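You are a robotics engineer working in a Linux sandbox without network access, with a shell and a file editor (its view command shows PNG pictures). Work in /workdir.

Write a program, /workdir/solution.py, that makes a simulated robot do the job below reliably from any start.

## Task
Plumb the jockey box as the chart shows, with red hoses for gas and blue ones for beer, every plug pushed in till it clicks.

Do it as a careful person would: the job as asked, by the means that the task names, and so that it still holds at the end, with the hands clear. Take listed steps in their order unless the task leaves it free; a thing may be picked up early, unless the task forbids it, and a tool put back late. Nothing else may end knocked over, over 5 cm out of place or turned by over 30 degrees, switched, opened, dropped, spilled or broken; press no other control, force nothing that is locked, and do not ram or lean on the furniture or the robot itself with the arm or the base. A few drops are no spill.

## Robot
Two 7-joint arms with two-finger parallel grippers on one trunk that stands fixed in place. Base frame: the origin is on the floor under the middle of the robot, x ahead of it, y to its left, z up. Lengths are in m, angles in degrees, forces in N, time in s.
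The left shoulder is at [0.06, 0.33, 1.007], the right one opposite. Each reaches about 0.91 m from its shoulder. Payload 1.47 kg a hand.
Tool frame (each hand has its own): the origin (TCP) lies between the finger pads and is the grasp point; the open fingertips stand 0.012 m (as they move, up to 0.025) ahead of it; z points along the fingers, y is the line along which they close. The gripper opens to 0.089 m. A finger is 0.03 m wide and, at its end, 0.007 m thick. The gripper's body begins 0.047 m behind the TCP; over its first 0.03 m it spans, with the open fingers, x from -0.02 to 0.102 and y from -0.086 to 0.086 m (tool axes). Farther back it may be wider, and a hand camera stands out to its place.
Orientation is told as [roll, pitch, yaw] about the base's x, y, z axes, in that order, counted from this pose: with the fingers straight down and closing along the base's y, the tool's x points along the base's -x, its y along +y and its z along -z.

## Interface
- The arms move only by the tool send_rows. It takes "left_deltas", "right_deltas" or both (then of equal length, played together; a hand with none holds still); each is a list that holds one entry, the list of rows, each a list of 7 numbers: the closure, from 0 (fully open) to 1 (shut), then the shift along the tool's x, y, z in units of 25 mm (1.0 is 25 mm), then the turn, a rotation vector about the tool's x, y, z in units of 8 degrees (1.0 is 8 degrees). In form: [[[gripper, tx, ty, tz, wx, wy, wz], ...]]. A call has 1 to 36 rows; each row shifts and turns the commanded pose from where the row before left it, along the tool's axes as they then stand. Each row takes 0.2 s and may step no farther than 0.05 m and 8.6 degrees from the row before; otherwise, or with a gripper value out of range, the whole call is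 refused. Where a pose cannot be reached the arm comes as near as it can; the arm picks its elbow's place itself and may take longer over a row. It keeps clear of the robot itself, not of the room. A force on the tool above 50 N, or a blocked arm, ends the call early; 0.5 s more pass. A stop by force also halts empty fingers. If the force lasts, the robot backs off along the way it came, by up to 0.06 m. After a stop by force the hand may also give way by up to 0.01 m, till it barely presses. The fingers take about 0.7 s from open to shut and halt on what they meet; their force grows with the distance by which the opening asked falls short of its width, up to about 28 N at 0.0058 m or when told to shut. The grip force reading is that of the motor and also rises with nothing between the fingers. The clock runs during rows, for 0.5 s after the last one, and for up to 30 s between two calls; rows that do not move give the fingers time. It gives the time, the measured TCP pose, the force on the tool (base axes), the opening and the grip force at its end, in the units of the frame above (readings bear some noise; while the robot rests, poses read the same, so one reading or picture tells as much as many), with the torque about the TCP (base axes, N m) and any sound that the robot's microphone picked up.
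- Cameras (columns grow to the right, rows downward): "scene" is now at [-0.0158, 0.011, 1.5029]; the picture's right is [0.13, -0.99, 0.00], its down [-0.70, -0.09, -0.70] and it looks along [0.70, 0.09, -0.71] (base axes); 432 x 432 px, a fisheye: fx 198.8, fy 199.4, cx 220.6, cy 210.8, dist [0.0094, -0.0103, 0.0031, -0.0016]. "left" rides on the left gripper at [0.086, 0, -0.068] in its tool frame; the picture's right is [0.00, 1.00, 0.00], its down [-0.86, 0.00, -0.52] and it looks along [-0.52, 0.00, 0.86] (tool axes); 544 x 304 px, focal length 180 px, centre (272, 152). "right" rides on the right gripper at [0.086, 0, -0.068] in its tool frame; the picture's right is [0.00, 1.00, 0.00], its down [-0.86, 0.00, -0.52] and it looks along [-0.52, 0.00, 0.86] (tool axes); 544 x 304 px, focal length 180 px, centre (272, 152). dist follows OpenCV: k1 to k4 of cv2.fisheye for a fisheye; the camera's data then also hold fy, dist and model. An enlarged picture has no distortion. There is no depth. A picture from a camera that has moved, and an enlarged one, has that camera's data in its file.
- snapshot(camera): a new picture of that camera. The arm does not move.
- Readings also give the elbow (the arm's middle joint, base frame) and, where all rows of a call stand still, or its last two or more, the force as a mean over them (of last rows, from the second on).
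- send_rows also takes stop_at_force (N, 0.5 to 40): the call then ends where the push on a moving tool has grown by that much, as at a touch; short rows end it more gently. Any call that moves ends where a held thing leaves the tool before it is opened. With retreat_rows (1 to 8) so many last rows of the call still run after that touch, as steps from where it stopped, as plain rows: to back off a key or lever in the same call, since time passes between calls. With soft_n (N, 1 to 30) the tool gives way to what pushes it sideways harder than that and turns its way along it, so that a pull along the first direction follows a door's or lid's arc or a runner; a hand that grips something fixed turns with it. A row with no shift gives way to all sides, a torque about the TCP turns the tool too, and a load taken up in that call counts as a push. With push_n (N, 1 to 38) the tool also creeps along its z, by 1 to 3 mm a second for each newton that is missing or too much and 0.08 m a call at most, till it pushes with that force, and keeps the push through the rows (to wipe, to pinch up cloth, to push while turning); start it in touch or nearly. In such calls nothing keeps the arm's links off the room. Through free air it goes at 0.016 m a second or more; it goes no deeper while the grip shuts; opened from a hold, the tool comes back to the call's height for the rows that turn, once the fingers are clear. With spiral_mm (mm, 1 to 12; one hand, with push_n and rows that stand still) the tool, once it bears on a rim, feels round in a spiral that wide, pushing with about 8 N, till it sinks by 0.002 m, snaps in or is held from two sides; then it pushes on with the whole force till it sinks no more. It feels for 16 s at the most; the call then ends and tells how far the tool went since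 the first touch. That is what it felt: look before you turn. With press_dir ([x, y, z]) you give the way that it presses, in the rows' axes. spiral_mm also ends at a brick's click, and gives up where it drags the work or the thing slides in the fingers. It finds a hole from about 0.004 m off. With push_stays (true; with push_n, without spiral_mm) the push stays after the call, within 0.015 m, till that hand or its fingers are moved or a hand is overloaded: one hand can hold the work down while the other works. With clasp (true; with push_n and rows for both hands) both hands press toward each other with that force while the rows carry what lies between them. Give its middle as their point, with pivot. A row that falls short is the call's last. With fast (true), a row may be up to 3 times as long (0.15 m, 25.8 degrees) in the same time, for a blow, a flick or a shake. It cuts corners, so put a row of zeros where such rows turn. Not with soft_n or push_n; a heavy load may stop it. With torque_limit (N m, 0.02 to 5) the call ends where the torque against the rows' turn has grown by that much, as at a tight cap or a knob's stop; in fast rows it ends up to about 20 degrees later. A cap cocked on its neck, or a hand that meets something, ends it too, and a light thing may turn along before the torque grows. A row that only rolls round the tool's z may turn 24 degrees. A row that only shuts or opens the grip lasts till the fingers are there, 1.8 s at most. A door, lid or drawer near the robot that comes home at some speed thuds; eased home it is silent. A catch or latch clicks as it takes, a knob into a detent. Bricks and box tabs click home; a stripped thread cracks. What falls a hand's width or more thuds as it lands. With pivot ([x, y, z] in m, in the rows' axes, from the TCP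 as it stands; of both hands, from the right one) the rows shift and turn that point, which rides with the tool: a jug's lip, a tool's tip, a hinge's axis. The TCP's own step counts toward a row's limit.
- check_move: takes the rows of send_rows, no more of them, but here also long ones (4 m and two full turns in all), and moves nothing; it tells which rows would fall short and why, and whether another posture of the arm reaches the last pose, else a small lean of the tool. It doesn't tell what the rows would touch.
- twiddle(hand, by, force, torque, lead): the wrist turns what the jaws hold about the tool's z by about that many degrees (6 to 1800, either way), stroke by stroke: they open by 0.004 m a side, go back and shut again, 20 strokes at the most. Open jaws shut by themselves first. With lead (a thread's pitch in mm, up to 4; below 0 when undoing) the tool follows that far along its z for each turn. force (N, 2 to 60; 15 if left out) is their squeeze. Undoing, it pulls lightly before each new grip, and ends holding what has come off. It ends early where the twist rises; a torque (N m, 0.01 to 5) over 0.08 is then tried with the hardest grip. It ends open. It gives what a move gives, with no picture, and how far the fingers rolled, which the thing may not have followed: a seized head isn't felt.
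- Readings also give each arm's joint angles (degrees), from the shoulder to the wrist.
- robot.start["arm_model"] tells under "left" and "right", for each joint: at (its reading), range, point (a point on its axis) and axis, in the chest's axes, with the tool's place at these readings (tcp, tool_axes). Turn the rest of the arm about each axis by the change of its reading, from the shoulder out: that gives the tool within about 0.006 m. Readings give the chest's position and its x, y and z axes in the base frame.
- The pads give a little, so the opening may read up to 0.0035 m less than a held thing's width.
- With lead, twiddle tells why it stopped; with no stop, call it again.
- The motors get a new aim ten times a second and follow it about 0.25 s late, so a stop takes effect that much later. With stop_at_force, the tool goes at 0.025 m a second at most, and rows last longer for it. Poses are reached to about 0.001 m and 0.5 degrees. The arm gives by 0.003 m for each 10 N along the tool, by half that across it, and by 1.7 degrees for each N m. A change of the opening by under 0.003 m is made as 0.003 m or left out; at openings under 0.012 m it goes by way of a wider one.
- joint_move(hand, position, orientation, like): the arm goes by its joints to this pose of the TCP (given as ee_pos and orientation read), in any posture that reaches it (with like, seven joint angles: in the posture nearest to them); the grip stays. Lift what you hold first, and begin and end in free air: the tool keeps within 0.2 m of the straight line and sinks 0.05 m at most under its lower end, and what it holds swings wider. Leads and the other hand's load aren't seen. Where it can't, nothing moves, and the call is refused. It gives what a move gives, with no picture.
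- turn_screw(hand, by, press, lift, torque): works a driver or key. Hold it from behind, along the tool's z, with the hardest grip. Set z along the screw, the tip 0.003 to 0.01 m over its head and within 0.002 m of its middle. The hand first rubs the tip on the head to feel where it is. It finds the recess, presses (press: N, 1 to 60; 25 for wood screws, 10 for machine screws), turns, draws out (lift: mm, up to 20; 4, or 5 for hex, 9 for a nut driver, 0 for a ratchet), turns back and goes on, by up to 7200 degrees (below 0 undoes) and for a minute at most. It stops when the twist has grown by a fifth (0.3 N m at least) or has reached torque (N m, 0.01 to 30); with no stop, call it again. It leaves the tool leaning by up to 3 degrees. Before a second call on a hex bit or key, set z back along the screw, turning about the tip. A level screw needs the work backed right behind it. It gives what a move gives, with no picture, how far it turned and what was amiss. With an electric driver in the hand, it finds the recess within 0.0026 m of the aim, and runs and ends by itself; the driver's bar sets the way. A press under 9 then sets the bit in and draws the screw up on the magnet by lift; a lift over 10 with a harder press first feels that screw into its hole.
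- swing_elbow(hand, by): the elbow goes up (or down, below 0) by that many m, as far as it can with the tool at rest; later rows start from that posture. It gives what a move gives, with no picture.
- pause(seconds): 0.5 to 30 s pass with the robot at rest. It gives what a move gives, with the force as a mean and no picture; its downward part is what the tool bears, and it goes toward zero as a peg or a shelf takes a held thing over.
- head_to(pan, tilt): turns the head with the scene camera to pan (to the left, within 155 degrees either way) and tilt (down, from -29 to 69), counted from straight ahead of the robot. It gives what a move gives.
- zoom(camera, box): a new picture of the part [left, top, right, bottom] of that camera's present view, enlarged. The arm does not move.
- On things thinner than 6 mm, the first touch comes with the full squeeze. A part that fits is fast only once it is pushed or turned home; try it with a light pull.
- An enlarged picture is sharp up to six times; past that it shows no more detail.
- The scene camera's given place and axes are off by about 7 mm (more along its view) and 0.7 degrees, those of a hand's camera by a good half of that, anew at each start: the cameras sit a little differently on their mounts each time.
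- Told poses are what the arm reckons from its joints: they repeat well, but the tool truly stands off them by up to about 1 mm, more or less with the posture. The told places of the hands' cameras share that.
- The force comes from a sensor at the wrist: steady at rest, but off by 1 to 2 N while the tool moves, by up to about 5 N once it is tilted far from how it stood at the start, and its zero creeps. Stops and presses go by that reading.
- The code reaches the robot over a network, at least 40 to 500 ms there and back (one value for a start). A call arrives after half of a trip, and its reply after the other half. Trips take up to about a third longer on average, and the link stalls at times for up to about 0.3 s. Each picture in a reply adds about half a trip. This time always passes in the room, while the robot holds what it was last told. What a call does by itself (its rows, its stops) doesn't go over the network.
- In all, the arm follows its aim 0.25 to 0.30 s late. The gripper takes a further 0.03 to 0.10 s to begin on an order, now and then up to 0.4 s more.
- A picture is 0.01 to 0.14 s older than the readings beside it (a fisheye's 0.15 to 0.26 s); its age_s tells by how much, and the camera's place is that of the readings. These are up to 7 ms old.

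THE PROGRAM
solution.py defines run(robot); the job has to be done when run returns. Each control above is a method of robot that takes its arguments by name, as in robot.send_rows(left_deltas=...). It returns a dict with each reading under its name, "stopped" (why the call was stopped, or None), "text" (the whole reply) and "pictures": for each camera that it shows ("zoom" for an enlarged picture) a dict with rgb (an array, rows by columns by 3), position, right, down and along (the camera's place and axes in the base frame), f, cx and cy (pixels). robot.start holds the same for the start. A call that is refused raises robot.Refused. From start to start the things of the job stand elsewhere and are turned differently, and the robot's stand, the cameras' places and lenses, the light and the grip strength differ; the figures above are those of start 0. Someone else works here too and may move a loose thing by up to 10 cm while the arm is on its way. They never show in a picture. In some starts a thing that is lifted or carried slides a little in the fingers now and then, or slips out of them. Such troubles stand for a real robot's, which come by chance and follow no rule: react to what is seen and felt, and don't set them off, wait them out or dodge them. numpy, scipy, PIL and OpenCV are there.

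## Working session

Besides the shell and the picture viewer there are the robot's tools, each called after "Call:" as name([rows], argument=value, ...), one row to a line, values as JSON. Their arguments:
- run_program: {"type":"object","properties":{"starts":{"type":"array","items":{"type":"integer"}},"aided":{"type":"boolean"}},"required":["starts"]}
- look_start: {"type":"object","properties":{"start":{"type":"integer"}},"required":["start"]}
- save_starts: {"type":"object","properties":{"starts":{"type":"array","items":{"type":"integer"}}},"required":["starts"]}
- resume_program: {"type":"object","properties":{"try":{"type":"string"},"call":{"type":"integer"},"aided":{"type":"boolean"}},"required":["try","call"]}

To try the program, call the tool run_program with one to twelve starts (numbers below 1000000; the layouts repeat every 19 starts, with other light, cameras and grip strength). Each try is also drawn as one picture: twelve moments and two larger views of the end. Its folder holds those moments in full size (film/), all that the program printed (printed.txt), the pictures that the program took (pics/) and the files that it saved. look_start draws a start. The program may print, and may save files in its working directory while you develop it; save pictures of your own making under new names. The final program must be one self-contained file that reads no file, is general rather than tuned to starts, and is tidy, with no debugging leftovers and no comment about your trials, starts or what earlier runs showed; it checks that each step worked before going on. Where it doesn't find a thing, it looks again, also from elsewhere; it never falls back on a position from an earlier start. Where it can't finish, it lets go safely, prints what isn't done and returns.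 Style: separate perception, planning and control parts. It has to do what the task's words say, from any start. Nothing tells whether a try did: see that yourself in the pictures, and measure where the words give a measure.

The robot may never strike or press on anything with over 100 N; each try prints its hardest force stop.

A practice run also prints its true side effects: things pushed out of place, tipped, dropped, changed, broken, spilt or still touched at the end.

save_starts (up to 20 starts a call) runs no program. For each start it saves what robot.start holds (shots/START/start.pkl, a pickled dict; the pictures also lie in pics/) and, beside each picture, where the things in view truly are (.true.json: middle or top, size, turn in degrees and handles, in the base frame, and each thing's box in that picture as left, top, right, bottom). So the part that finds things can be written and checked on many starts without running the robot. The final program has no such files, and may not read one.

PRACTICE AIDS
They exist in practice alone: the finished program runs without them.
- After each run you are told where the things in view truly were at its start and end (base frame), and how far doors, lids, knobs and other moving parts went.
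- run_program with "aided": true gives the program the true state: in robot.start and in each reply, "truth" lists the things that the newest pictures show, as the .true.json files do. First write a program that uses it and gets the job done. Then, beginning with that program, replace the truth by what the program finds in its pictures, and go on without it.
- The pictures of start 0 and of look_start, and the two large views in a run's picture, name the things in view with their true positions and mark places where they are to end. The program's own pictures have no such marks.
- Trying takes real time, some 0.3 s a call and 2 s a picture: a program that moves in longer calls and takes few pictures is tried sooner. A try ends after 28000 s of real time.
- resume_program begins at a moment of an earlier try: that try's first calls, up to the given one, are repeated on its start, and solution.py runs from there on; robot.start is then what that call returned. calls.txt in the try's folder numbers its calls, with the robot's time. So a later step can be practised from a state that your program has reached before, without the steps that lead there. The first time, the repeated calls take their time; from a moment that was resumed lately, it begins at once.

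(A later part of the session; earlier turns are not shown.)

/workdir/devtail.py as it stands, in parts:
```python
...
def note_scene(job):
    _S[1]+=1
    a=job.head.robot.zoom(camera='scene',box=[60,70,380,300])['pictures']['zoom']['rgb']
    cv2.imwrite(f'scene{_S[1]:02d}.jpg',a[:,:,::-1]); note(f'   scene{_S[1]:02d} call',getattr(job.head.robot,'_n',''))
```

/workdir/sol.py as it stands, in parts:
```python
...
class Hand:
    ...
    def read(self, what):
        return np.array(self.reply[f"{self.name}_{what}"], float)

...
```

View /workdir/v/sv.png

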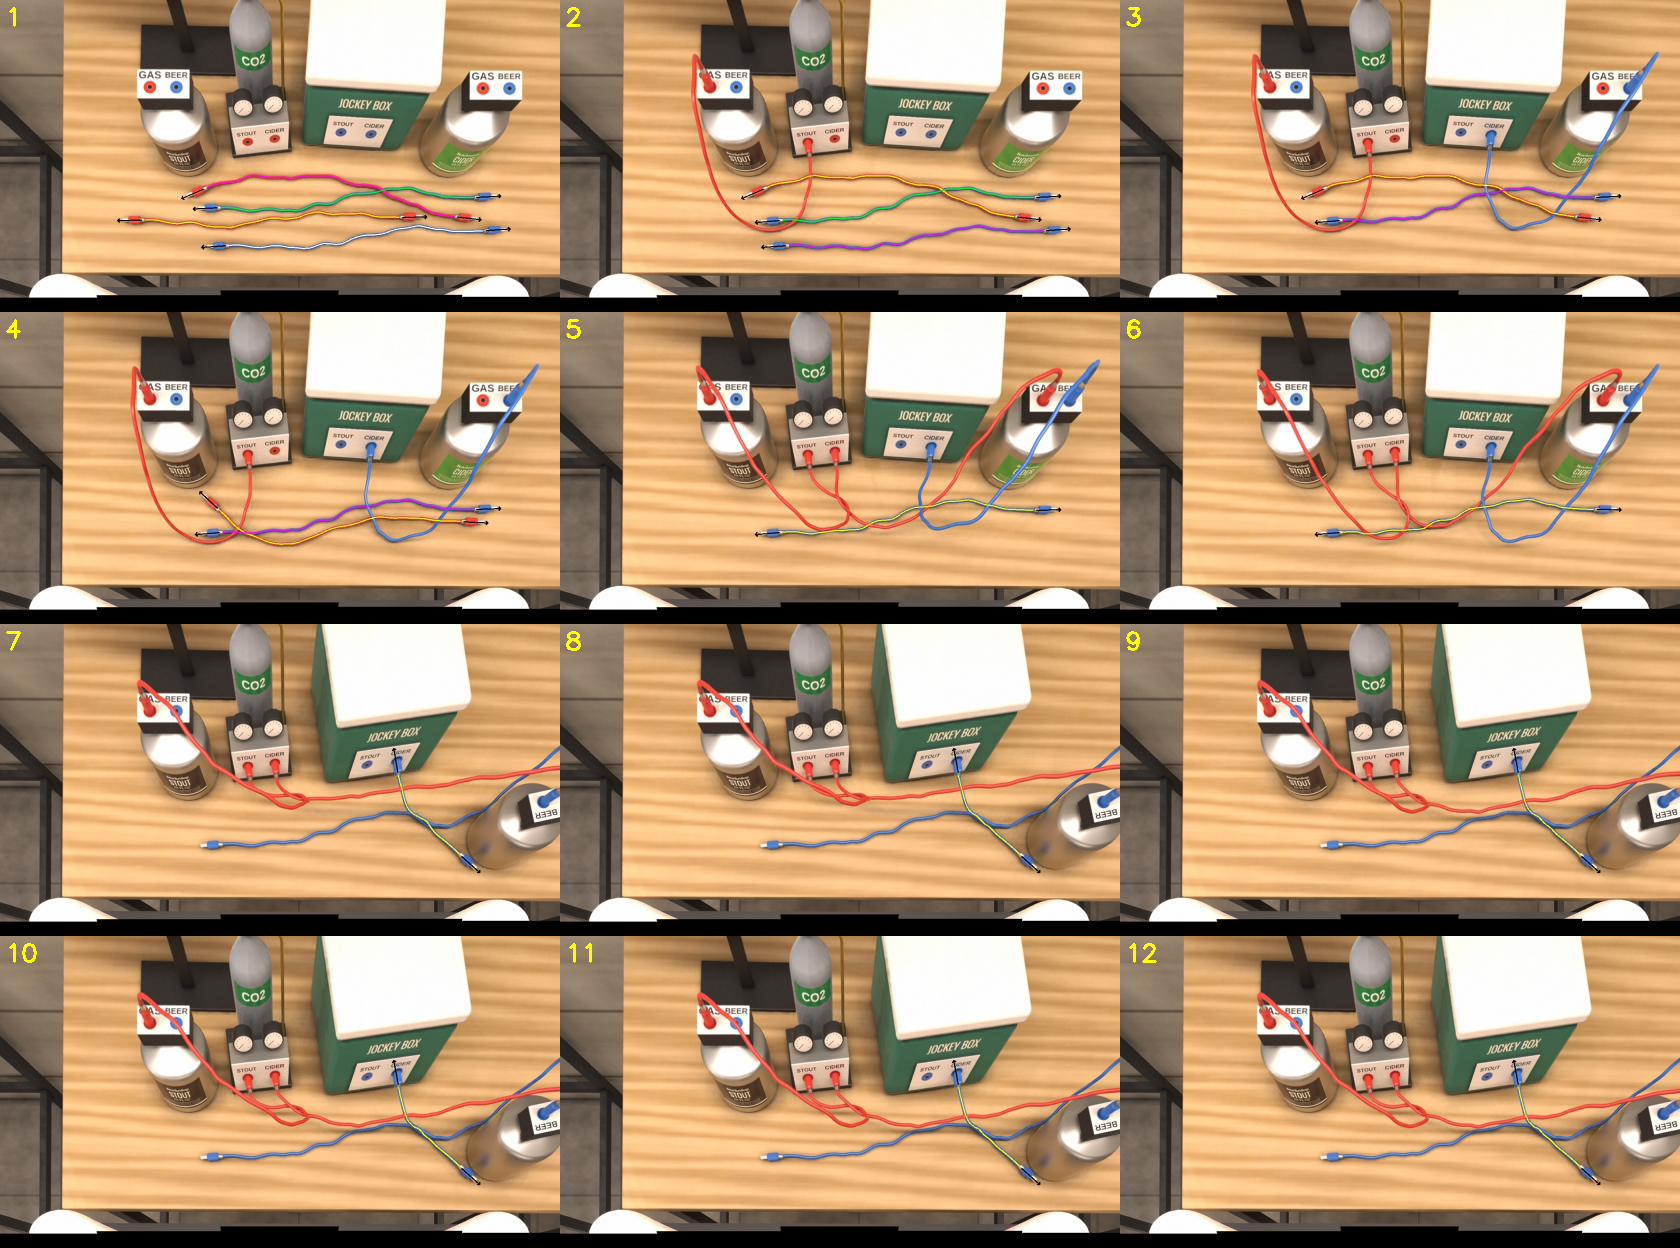

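```bash
cd /workdir && awk '/^SURVEY 6 /,/^SURVEY 7 /' runs/023_start89/log.txt | grep -v "^   t.* r .*w0.02.* *$" | cut -c1-260 | tail -22; awk '/^SURVEY 6 /,/^SURVEY 7 /' runs/023_start89/log.txt | grep "^   t.* r " | tail -5 | cut -c1-400; cat > scm.py <<'E'
import sys,glob,cv2,numpy as np
ims=[]
for a in sys.argv[1:]:
    s,ks=a.split(':'); d=sorted(glob.glob(f'/workdir/runs/*_start{s}'))[-1]
    for k in ks.split(','):
        im=cv2.imread(f'{d}/scene{int(k):02d}.jpg'); im=cv2.resize(im,(560,402),interpolation=cv2.INTER_AREA); cv2.putText(im,f'{s}:{k}',(5,25),0,0.8,(0,255,255),2); ims.append(im)
cols=3 if len(ims)!=4 else 2
while len(ims)%cols: ims.append(ims[0]*0)
cv2.imwrite('/workdir/v/sc.png',np.vstack([np.hstack(ims[i:i+cols]) for i in range(0,len(ims),cols)]))
E
python scm.py 89:9,10,11,12,13 92:1 85:4,16 93:10
```

```text
SURVEY 6 call 369 {'red': 0.0, 'blue': inf} ['b P(0.33,0.18,95,0.97)-P(0.39,-0.52,-91,0.97) 0.649 b0.0']
PLAN R b(0.39,-0.50,-91,r9) o27 -> box-stout@-0 & L b(0.33,0.16,95) o32 -> keg-stout@150
   sight10 [ 3.4 -4.4  0. ] 0.2
   touch -0.3 [-0.2 -0.1]
   t756.4 r [0.3898, -0.5071, 0.7532] [9.8, -24.2, -94.3] F[0.0, -0.8, -0.7] T[0.04, 0.02, 0.0] w0.0171 q[15, 3, -42, 155, -77, 16, -40]  
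   t757.5 l [0.1998, 0.55, 1.1295] [0.1, -0.1, 45.1] F[0.4, -0.1, 0.0] T[0.0, 0.06, -0.01] w0.0316 q[27, -62, -33, 116, -34, 118, -142]  
   t760.8 l [0.3281, 0.1628, 1.0618] [-0.2, -8.8, 94.6] F[0.0, -0.3, -0.6] T[0.06, -0.02, 0.0] w0.0316 q[17, -28, 16, 122, 0, 89, -55]  
   t772.2 l [0.3268, 0.1615, 0.7988] [0.1, -15.7, 94.6] F[0.2, -0.1, -0.1] T[0.02, 0.02, 0.01] w0.0316 q[16, -6, 24, 149, -12, 48, -37] {'stop_at_force': 8} 
   sight11 none
TROUBLE the blue hose does not lie where it was seen
   scene13 call 388
   t785.4 l [0.3275, 0.1608, 0.7987] [0.1, -15.7, 94.6] F[0.3, -0.3, -0.3] T[0.05, 0.03, 0.01] w0.0316 q[16, -6, 24, 149, -12, 48, -37]  ['stops so far: 1, the hardest at 63 N']
   t789.6 l [0.3287, 0.1401, 0.8762] [0.0, -16.0, 94.6] F[0.4, 0.5, -0.7] T[-0.05, 0.06, 0.02] w0.0316 q[18, -13, 24, 141, -7, 63, -41] {'stop_at_force': 8} ['stops so far: 1, the hardest at 63 N']
   t794.8 l [0.2004, 0.5503, 1.1294] [0.0, 0.1, 45.2] F[0.3, -0.3, 0.5] T[0.0, 0.03, -0.01] w0.0316 q[28, -63, -34, 116, -34, 118, -141]  ['stops so far: 1, the hardest at 63 N']
SURVEY 7 call 408 {'red': 0.0, 'blue': inf} ['b P(0.54,-0.29,10,0.99)-P(0.28,-0.48,-132,0.99) 0.260 b0.0']
   t755.0 r [0.3897, -0.5071, 0.7532] [9.8, -24.2, -94.3] F[0.0, -0.6, -0.8] T[0.02, 0.02, -0.01] w0.0267 q[15, 3, -42, 155, -77, 16, -40]  
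   t756.4 r [0.3898, -0.5071, 0.7532] [9.8, -24.2, -94.3] F[0.0, -0.8, -0.7] T[0.04, 0.02, 0.0] w0.0171 q[15, 3, -42, 155, -77, 16, -40]  
   t774.6 r [0.3899, -0.507, 0.7536] [9.8, -24.2, -94.3] F[0.2, -0.9, -0.2] T[0.09, 0.07, -0.01] w0.0267 q[15, 3, -42, 155, -77, 16, -40]  
   t778.8 r [0.3786, -0.4733, 0.8249] [9.8, -23.6, -94.4] F[-0.1, -0.8, -0.5] T[0.07, 0.02, 0.01] w0.0267 q[20, -22, -37, 161, -62, 39, -54] {'stop_at_force': 8} 
   t782.5 r [0.2673, -0.5177, 1.0662] [-8.8, -11.6, -65.9] F[-4.2, -3.9, 7.2] T[0.56, -0.42, 0.08] w0.0267 q[23, -54, -29, 132, -37, 101, -113]  ['stops so far: 1, the hardest at 63 N', 'stopped in row 13 (right hand): the force on the tool passed its limit at 63 N (the readings are from after the stop); the commanded pose is now the measured one']
```

View /workdir/v/sc.png

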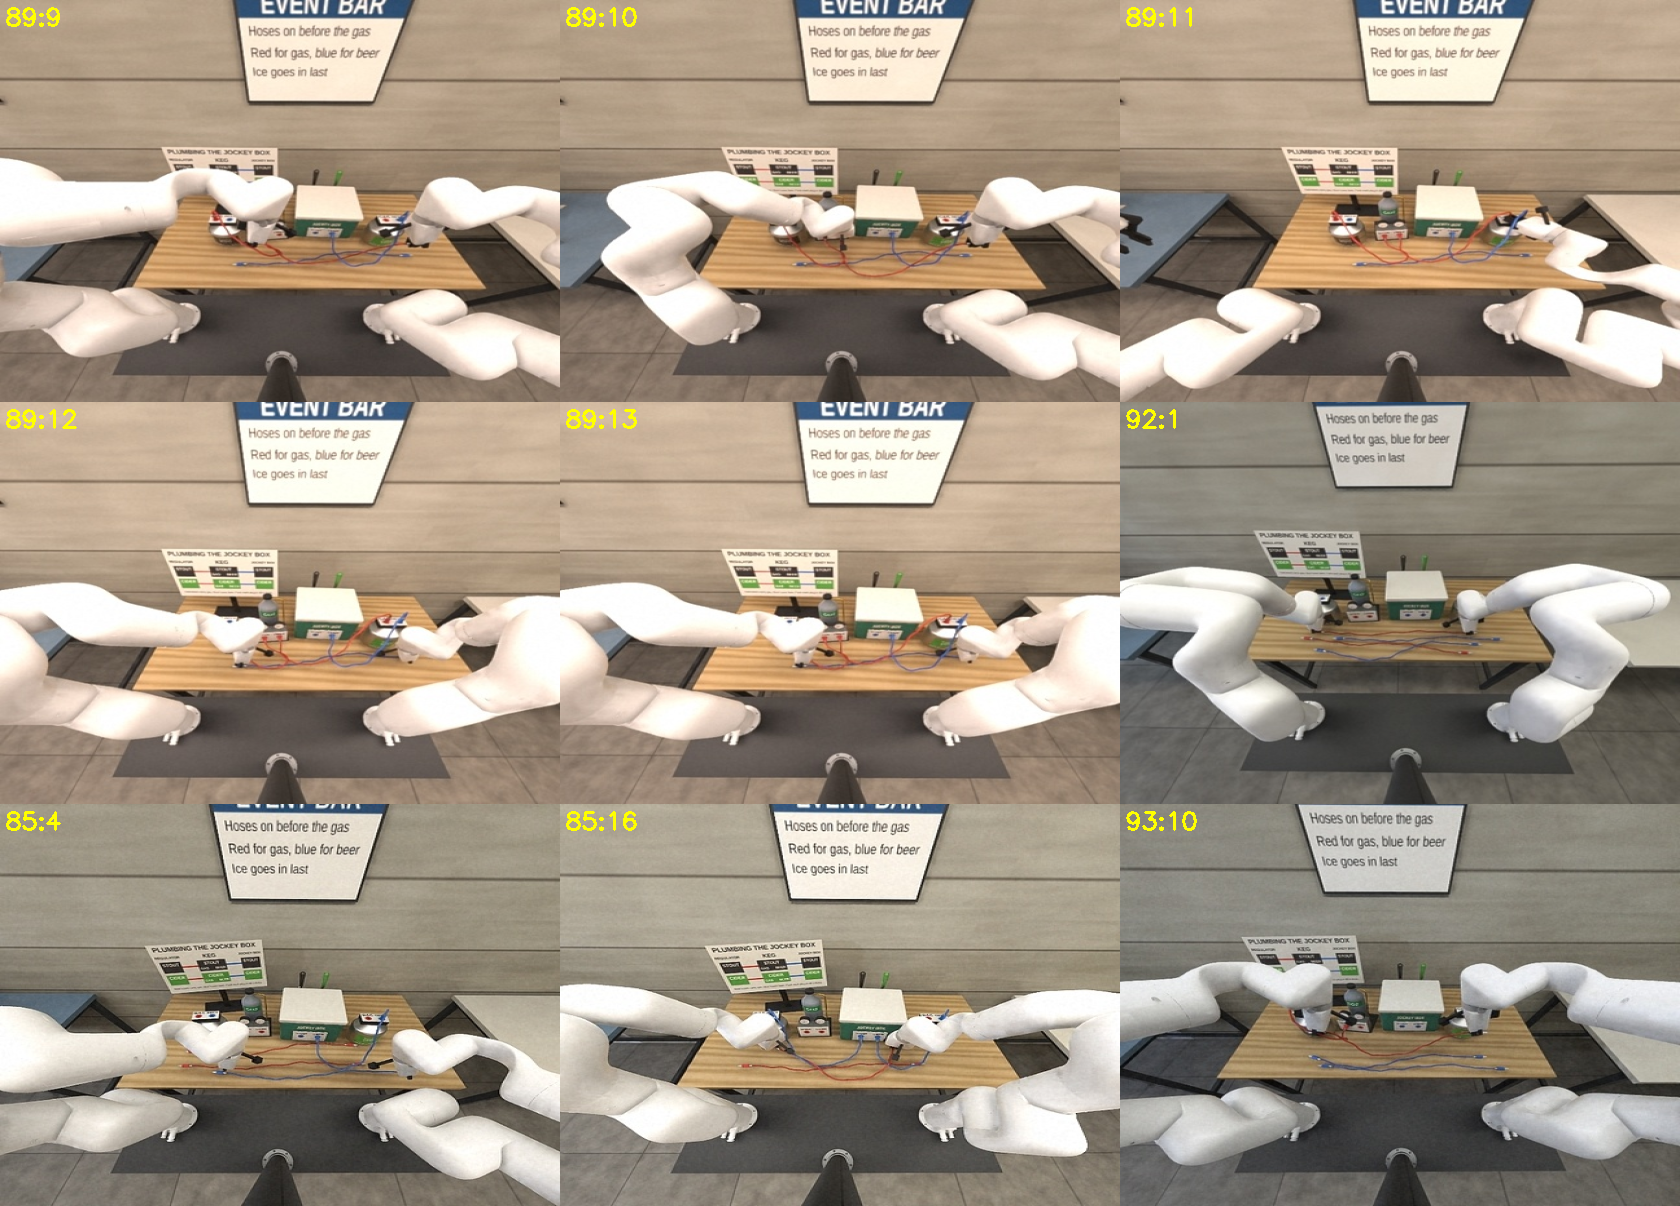

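```bash
cd /workdir && sed -i 's/box=\[60,70,380,300\]/box=[110,105,330,265]/' devtail.py && cat > st.py <<'E'
import sys,glob,re
for s in sys.argv[1:]:
    d=sorted(glob.glob(f'/workdir/runs/*_start{s}'))[-1]; S=''
    L=open(d+'/log.txt').read().split('\n')
    for i,l in enumerate(L):
        if l.startswith('SURVEY'): S=l.split()[1]
        if l.startswith('TROUBLE') and ('stopped' in l or 'lifted' in l):
            j=i-1
            while j>i-8 and not re.search(r"\['(?!stops so|heard)|', '",L[j]): j-=1
            if j==i-8: j=i-1
            t=re.sub(r"'stops so far[^']*',? ?|T\[.*?\] |\{'stop_at_force': |\}|; the commanded pose is now the measured one",'',L[j])
            print(s,'S'+S,re.sub(r'(\.\d\d\d)\d',r'\1',t.strip())[:330])
E
python st.py 85 92 93
```

```text
85 S2 t244.9 l [0.281, 0.185, 0.830] [0.0, -16.1, 86.8] F[0.5, 0.4, -0.2] w0.0 q[16, -24, 28, 158, -2, 53, -51] 8 ['stopped in row 3 (left hand): the held thing left the tool']
85 S8 t695.0 l [0.430, 0.266, 0.777] [-4.6, -15.9, 51.8] F[0.6, 0.8, -0.3] w0.0 q[31, -3, -20, 156, -41, 20, -80] 8 ['stopped in row 2 (left hand): the held thing left the tool']
92 S1 t113.2 l [0.540, 0.390, 0.774] [-9.6, -15.4, 91.7] F[-1.5, -0.4, 0.1] w0.026 q[34, 18, -37, 135, -13, 22, -78] 4 ["stopped in row 2 (left hand): the force on the tool changed by as much as was asked; the commanded pose now lies on the row's line, as far along as the tool got"]
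92 S2 t155.0 r [0.536, -0.286, 0.760] [0.0, -16.1, -90.6] F[0.0, -0.2, 0.1] w0.031 q[34, 23, -24, 123, -10, 39, -69] 4 ["stopped in row 5 (right hand): the force on the tool changed by as much as was asked; the commanded pose now lies on the row's line, as far along as the tool got"]
92 S3 t187.2 r [0.537, -0.285, 0.754] [0.3, -16.2, -90.3] F[-0.8, -0.5, 0.4] w0.031 q[34, 24, -23, 124, -11, 38, -69] 4 ["stopped in row 7 (right hand): the force on the tool changed by as much as was asked; the commanded pose now lies on the row's line, as far along as the tool got"]
92 S7 t644.1 l [0.540, 0.389, 0.773] [-9.8, -15.6, 92.2] F[0.3, -0.1, 0.6] w0.026 q[35, 18, -37, 135, -14, 21, -77] 4 ["stopped in row 2 (left hand): the force on the tool changed by as much as was asked; the commanded pose now lies on the row's line, as far along as the tool got"]
93 S3 t304.5 l [0.454, 0.242, 0.760] [-0.9, 0.0, 81.2] F[1.7, 0.1, 3.4] w0.025 q[29, 8, -16, 144, 5, 28, -90] 4 ["stopped in row 6 (left hand): the force on the tool changed by as much as was asked; the commanded pose now lies on the row's line, as far along as the tool got"]
93 S4 t338.9 l [0.454, 0.244, 0.761] [-0.5, -0.4, 81.3] F[1.4, 0.0, 2.3] w0.025 q[29, 8, -16, 143, 4, 29, -89] 4 ["stopped in row 6 (left hand): the force on the tool changed by as much as was asked; the commanded pose now lies on the row's line, as far along as the tool got"]
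93 S6 t477.4 r [0.377, -0.242, 0.959] [0.2, -16.0, -90.1] F[0.2, -1.0, 0.7] w0.016 q[32, -23, -5, 137, -17, 74, -57] 8 ["stopped in row 10 (left hand): the force on the tool changed by as much as was asked; the commanded pose now lies on the row's line, as far along as the tool got"]
93 S7 t580.1 r [0.378, -0.244, 0.96] [-0.2, -16.1, -89.9] F[-0.1, -1.2, 0.5] w0.016 q[32, -22, -5, 136, -17, 74, -57] 8 ["stopped in row 13 (left hand): the force on the tool changed by as much as was asked; the commanded pose now lies on the row's line, as far along as the tool got"]
93 S11 t912.0 l [0.342, 0.287, 0.751] [-0.3, -0.2, 63.9] F[0.4, 0.7, 2.3] w0.017 q[31, -10, -26, 166, -12, 23, -100] 4 ["stopped in row 7 (left hand): the force on the tool changed by as much as was asked; the commanded pose now lies on the row's line, as far along as the tool got"]
93 S13 t1007.6 r [0.352, -0.196, 0.751] [0.0, -0.1, -79.8] F[-0.1, -1.2, 1.3] w0.025 q[24, -3, 0, 159, 0, 24, -76] 4 ["stopped in row 7 (right hand): the force on the tool changed by as much as was asked; the commanded pose now lies on the row's line, as far along as the tool got"]
93 S14 t1042.5 r [0.372, -0.232, 0.755] [-0.3, -23.9, -76.6] F[0.1, -1.4, 3.3] w0.032 q[23, 3, 6, 151, -38, 40, -42] 4 ["stopped in row 7 (right hand): the force on the tool changed by as much as was asked; the commanded pose now lies on the row's line, as far along as the tool got"]
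```

```bash
cd /workdir && awk '/^SURVEY 1 /,/^SURVEY 4 /' runs/023_start92/log.txt | grep -v "0.55\|0.549\|1.06\|1.05" | sed "s/{'stop_at_force': //; s/\"stopped in \(row [0-9]*\).*/\1/" | cut -c1-150 | head -42; grep "^   \(keg\|box\|reg\)" runs/023_start92/log.txt
```

```text
SURVEY 1 call 67 {'red': 256.6, 'blue': 52.8} ['r P(0.39,-0.26,-94,0.99)-P(0.49,0.45,82,0.98) 0.648 b1.0', 'r P(0.53,-0.30,-91,0.99)-P(0.54,0.41,90,0.
PLAN R r(0.53,-0.28,-91) o32 -> reg-stout@17 & L r(0.54,0.39,90,r-9) o27 -> keg-stout@120
   t84.4 r [0.5342, -0.284, 0.7982] [0.0, -16.1, -91.0] F[0.2, -0.1, 0.0] T[0.02, 0.03, -0.02] w0.0316 q[35, 18, -24, 123, -12, 45, -68] 8} 
   sight01 [ 2.1 -0.9  0. ] 0.2
   t86.2 r [0.5357, -0.2852, 0.7712] [0.0, -16.1, -91.0] F[0.2, -0.4, 0.2] T[0.08, 0.03, -0.01] w0.0316 q[34, 22, -23, 123, -12, 41, -68] 8} 
   t88.3 r [0.5353, -0.2857, 0.7507] [0.0, -15.6, -90.5] F[0.2, -0.2, 0.1] T[0.04, 0.03, -0.01] w0.0316 q[33, 24, -22, 124, -11, 38, -69] 4} 
   t89.1 r [0.5353, -0.2859, 0.7496] [0.0, -15.6, -90.5] F[0.5, -0.3, 0.3] T[0.08, 0.07, -0.02] w0.0316 q[33, 24, -22, 124, -11, 38, -69]  
   t89.9 r [0.5349, -0.286, 0.7487] [0.0, -15.6, -90.5] F[0.1, -0.4, 0.3] T[0.07, 0.01, 0.0] w0.0316 q[32, 24, -22, 124, -11, 37, -69]  
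   t90.7 r [0.5355, -0.2859, 0.7479] [0.0, -15.6, -90.5] F[0.2, -0.5, 0.0] T[0.08, 0.03, -0.02] w0.0316 q[32, 24, -22, 124, -11, 37, -69]  
   t91.5 r [0.5363, -0.2857, 0.7476] [0.0, -15.6, -90.5] F[-0.8, -0.5, 2.0] T[0.09, 0.04, 0.0] w0.0316 q[32, 24, -22, 124, -11, 37, -69]  
   touch 0.4 [ 0.7 -0. ]
   t92.3 r [0.5362, -0.2856, 0.7476] [0.0, -15.6, -90.5] F[0.1, -0.3, 0.4] T[0.07, 0.01, -0.01] w0.0316 q[32, 24, -22, 124, -11, 37, -69]  
   t93.5 r [0.5364, -0.2856, 0.7486] [0.0, -15.6, -90.5] F[0.2, -0.3, 0.1] T[0.07, 0.03, -0.02] w0.0168 q[32, 24, -22, 124, -11, 38, -69]  
   t110.5 l [0.539, 0.3887, 0.7981] [-9.4, -16.0, 92.5] F[-0.2, -0.3, 0.4] T[0.05, 0.01, 0.0] w0.0269 q[37, 14, -40, 135, -16, 26, -75] 8} 
   sight02 [1.9 1.4 0. ] -0.9
   t112.2 l [0.5413, 0.3902, 0.7761] [-9.9, -15.9, 92.1] F[-2.2, -0.5, 2.9] T[0.03, -0.25, -0.04] w0.0269 q[35, 18, -38, 135, -14, 22, -77] 8} 
   t113.2 l [0.5405, 0.3901, 0.7747] [-9.6, -15.4, 91.7] F[-1.5, -0.4, 0.1] T[0.07, -0.02, 0.0] w0.0263 q[34, 18, -37, 135, -13, 22, -78] 4} [row 2
TROUBLE the left hand was stopped on its way
   scene01 call 88
   t114.4 r [0.5362, -0.2854, 0.7486] [0.0, -15.6, -90.5] F[0.3, -0.7, 0.1] T[0.11, 0.04, -0.01] w0.0316 q[32, 24, -22, 124, -11, 37, -69]  
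   t118.2 r [0.5362, -0.2638, 0.826] [0.1, -16.1, -90.5] F[0.3, -0.2, 0.0] T[0.05, 0.05, -0.03] w0.0316 q[35, 15, -22, 120, -13, 50, -67] 8} 
   t124.6 l [0.5406, 0.39, 0.7751] [-9.5, -15.4, 91.6] F[-3.2, -0.2, 1.2] T[0.01, -0.22, -0.04] w0.0263 q[34, 18, -37, 135, -13, 22, -78]  
   t128.4 l [0.5289, 0.3686, 0.8517] [-9.3, -15.9, 91.6] F[0.4, -0.3, 0.5] T[0.05, 0.08, 0.02] w0.0269 q[40, 3, -40, 134, -24, 37, -70] 8} 
SURVEY 2 call 108 {'red': 257.0, 'blue': 52.9} ['r P(0.39,-0.26,-94,0.99)-P(0.49,0.45,82,0.98) 0.648 b1.0', 'r P(0.53,-0.30,-91,0.99)-P(0.54,0.41,90,0
PLAN R r(0.53,-0.28,-91) o32 -> reg-stout@17 & L r(0.54,0.39,90,r-9) o27 -> keg-stout@120
   t151.4 r [0.5352, -0.2843, 0.8001] [0.0, -15.6, -90.7] F[0.8, -0.6, 0.4] T[0.11, 0.12, -0.01] w0.0316 q[36, 18, -25, 123, -11, 45, -70] 8} 
   sight03 [ 1.9 -0.7  0. ] 0.2
   t153.3 r [0.5368, -0.2856, 0.7708] [0.0, -16.1, -90.6] F[-0.8, -0.5, 0.7] T[0.1, -0.02, -0.01] w0.0316 q[35, 22, -24, 123, -11, 41, -69] 8} 
   t155.0 r [0.5363, -0.286, 0.7603] [0.0, -16.1, -90.6] F[0.0, -0.2, 0.1] T[0.05, 0.03, 0.0] w0.0316 q[34, 23, -24, 123, -10, 39, -69] 4} [row 5
TROUBLE the right hand was stopped on its way
   scene02 call 117
   t155.9 r [0.5363, -0.286, 0.7604] [0.0, -16.1, -90.6] F[-0.2, -0.3, 0.2] T[0.08, 0.02, 0.01] w0.0316 q[34, 23, -24, 123, -10, 39, -69]  
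   t159.8 r [0.5369, -0.2634, 0.8374] [0.0, -16.1, -90.6] F[0.4, -0.6, -0.1] T[0.09, 0.08, -0.01] w0.0316 q[37, 14, -23, 120, -12, 52, -67] 8} 
SURVEY 3 call 132 {'red': 257.1, 'blue': 52.8} ['r P(0.39,-0.26,-94,0.99)-P(0.49,0.45,82,0.98) 0.648 b1.0', 'r P(0.53,-0.30,-91,0.99)-P(0.54,0.41,90,0
PLAN R r(0.53,-0.28,-91) o32 -> reg-stout@17 & L r(0.54,0.39,90,r-9) o27 -> keg-stout@120
   t183.1 r [0.5348, -0.2855, 0.7981] [0.1, -15.7, -90.8] F[0.2, -0.6, 0.1] T[0.1, 0.02, 0.0] w0.0316 q[36, 18, -25, 123, -11, 44, -69] 8} 
   sight04 [ 1.8 -1.2  0. ] 0.5
   t185.0 r [0.5363, -0.2862, 0.7706] [0.1, -16.2, -90.3] F[0.2, -0.7, 0.1] T[0.12, 0.04, 0.0] w0.0316 q[35, 22, -24, 124, -11, 40, -69] 8} 
   t187.2 r [0.537, -0.2859, 0.7545] [0.3, -16.2, -90.3] F[-0.8, -0.5, 0.4] T[0.1, -0.04, 0.0] w0.0316 q[34, 24, -23, 124, -11, 38, -69] 4} [row 7
TROUBLE the right hand was stopped on its way
   scene03 call 141
   t188.1 r [0.537, -0.2859, 0.7545] [0.3, -16.2, -90.3] F[-1.0, -0.5, 0.2] T[0.08, -0.05, 0.0] w0.0316 q[34, 24, -23, 124, -11, 38, -69]  
   regulator ('stout', 'cider') [[627.0, 229.2, 791.1], [632.5, 165.3, 791.0]] 64.1
   box ('stout', 'cider') [[635.6, -10.1, 800.1], [637.2, -80.1, 800.1]] 70.0
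   keg ('stout', 'stout') [[665.6, 405.5, 906.2], [665.3, 353.5, 906.3]] 52.0
   keg ('cider', 'cider') [[666.7, -259.2, 906.2], [682.1, -308.9, 906.2]] 52.0
```

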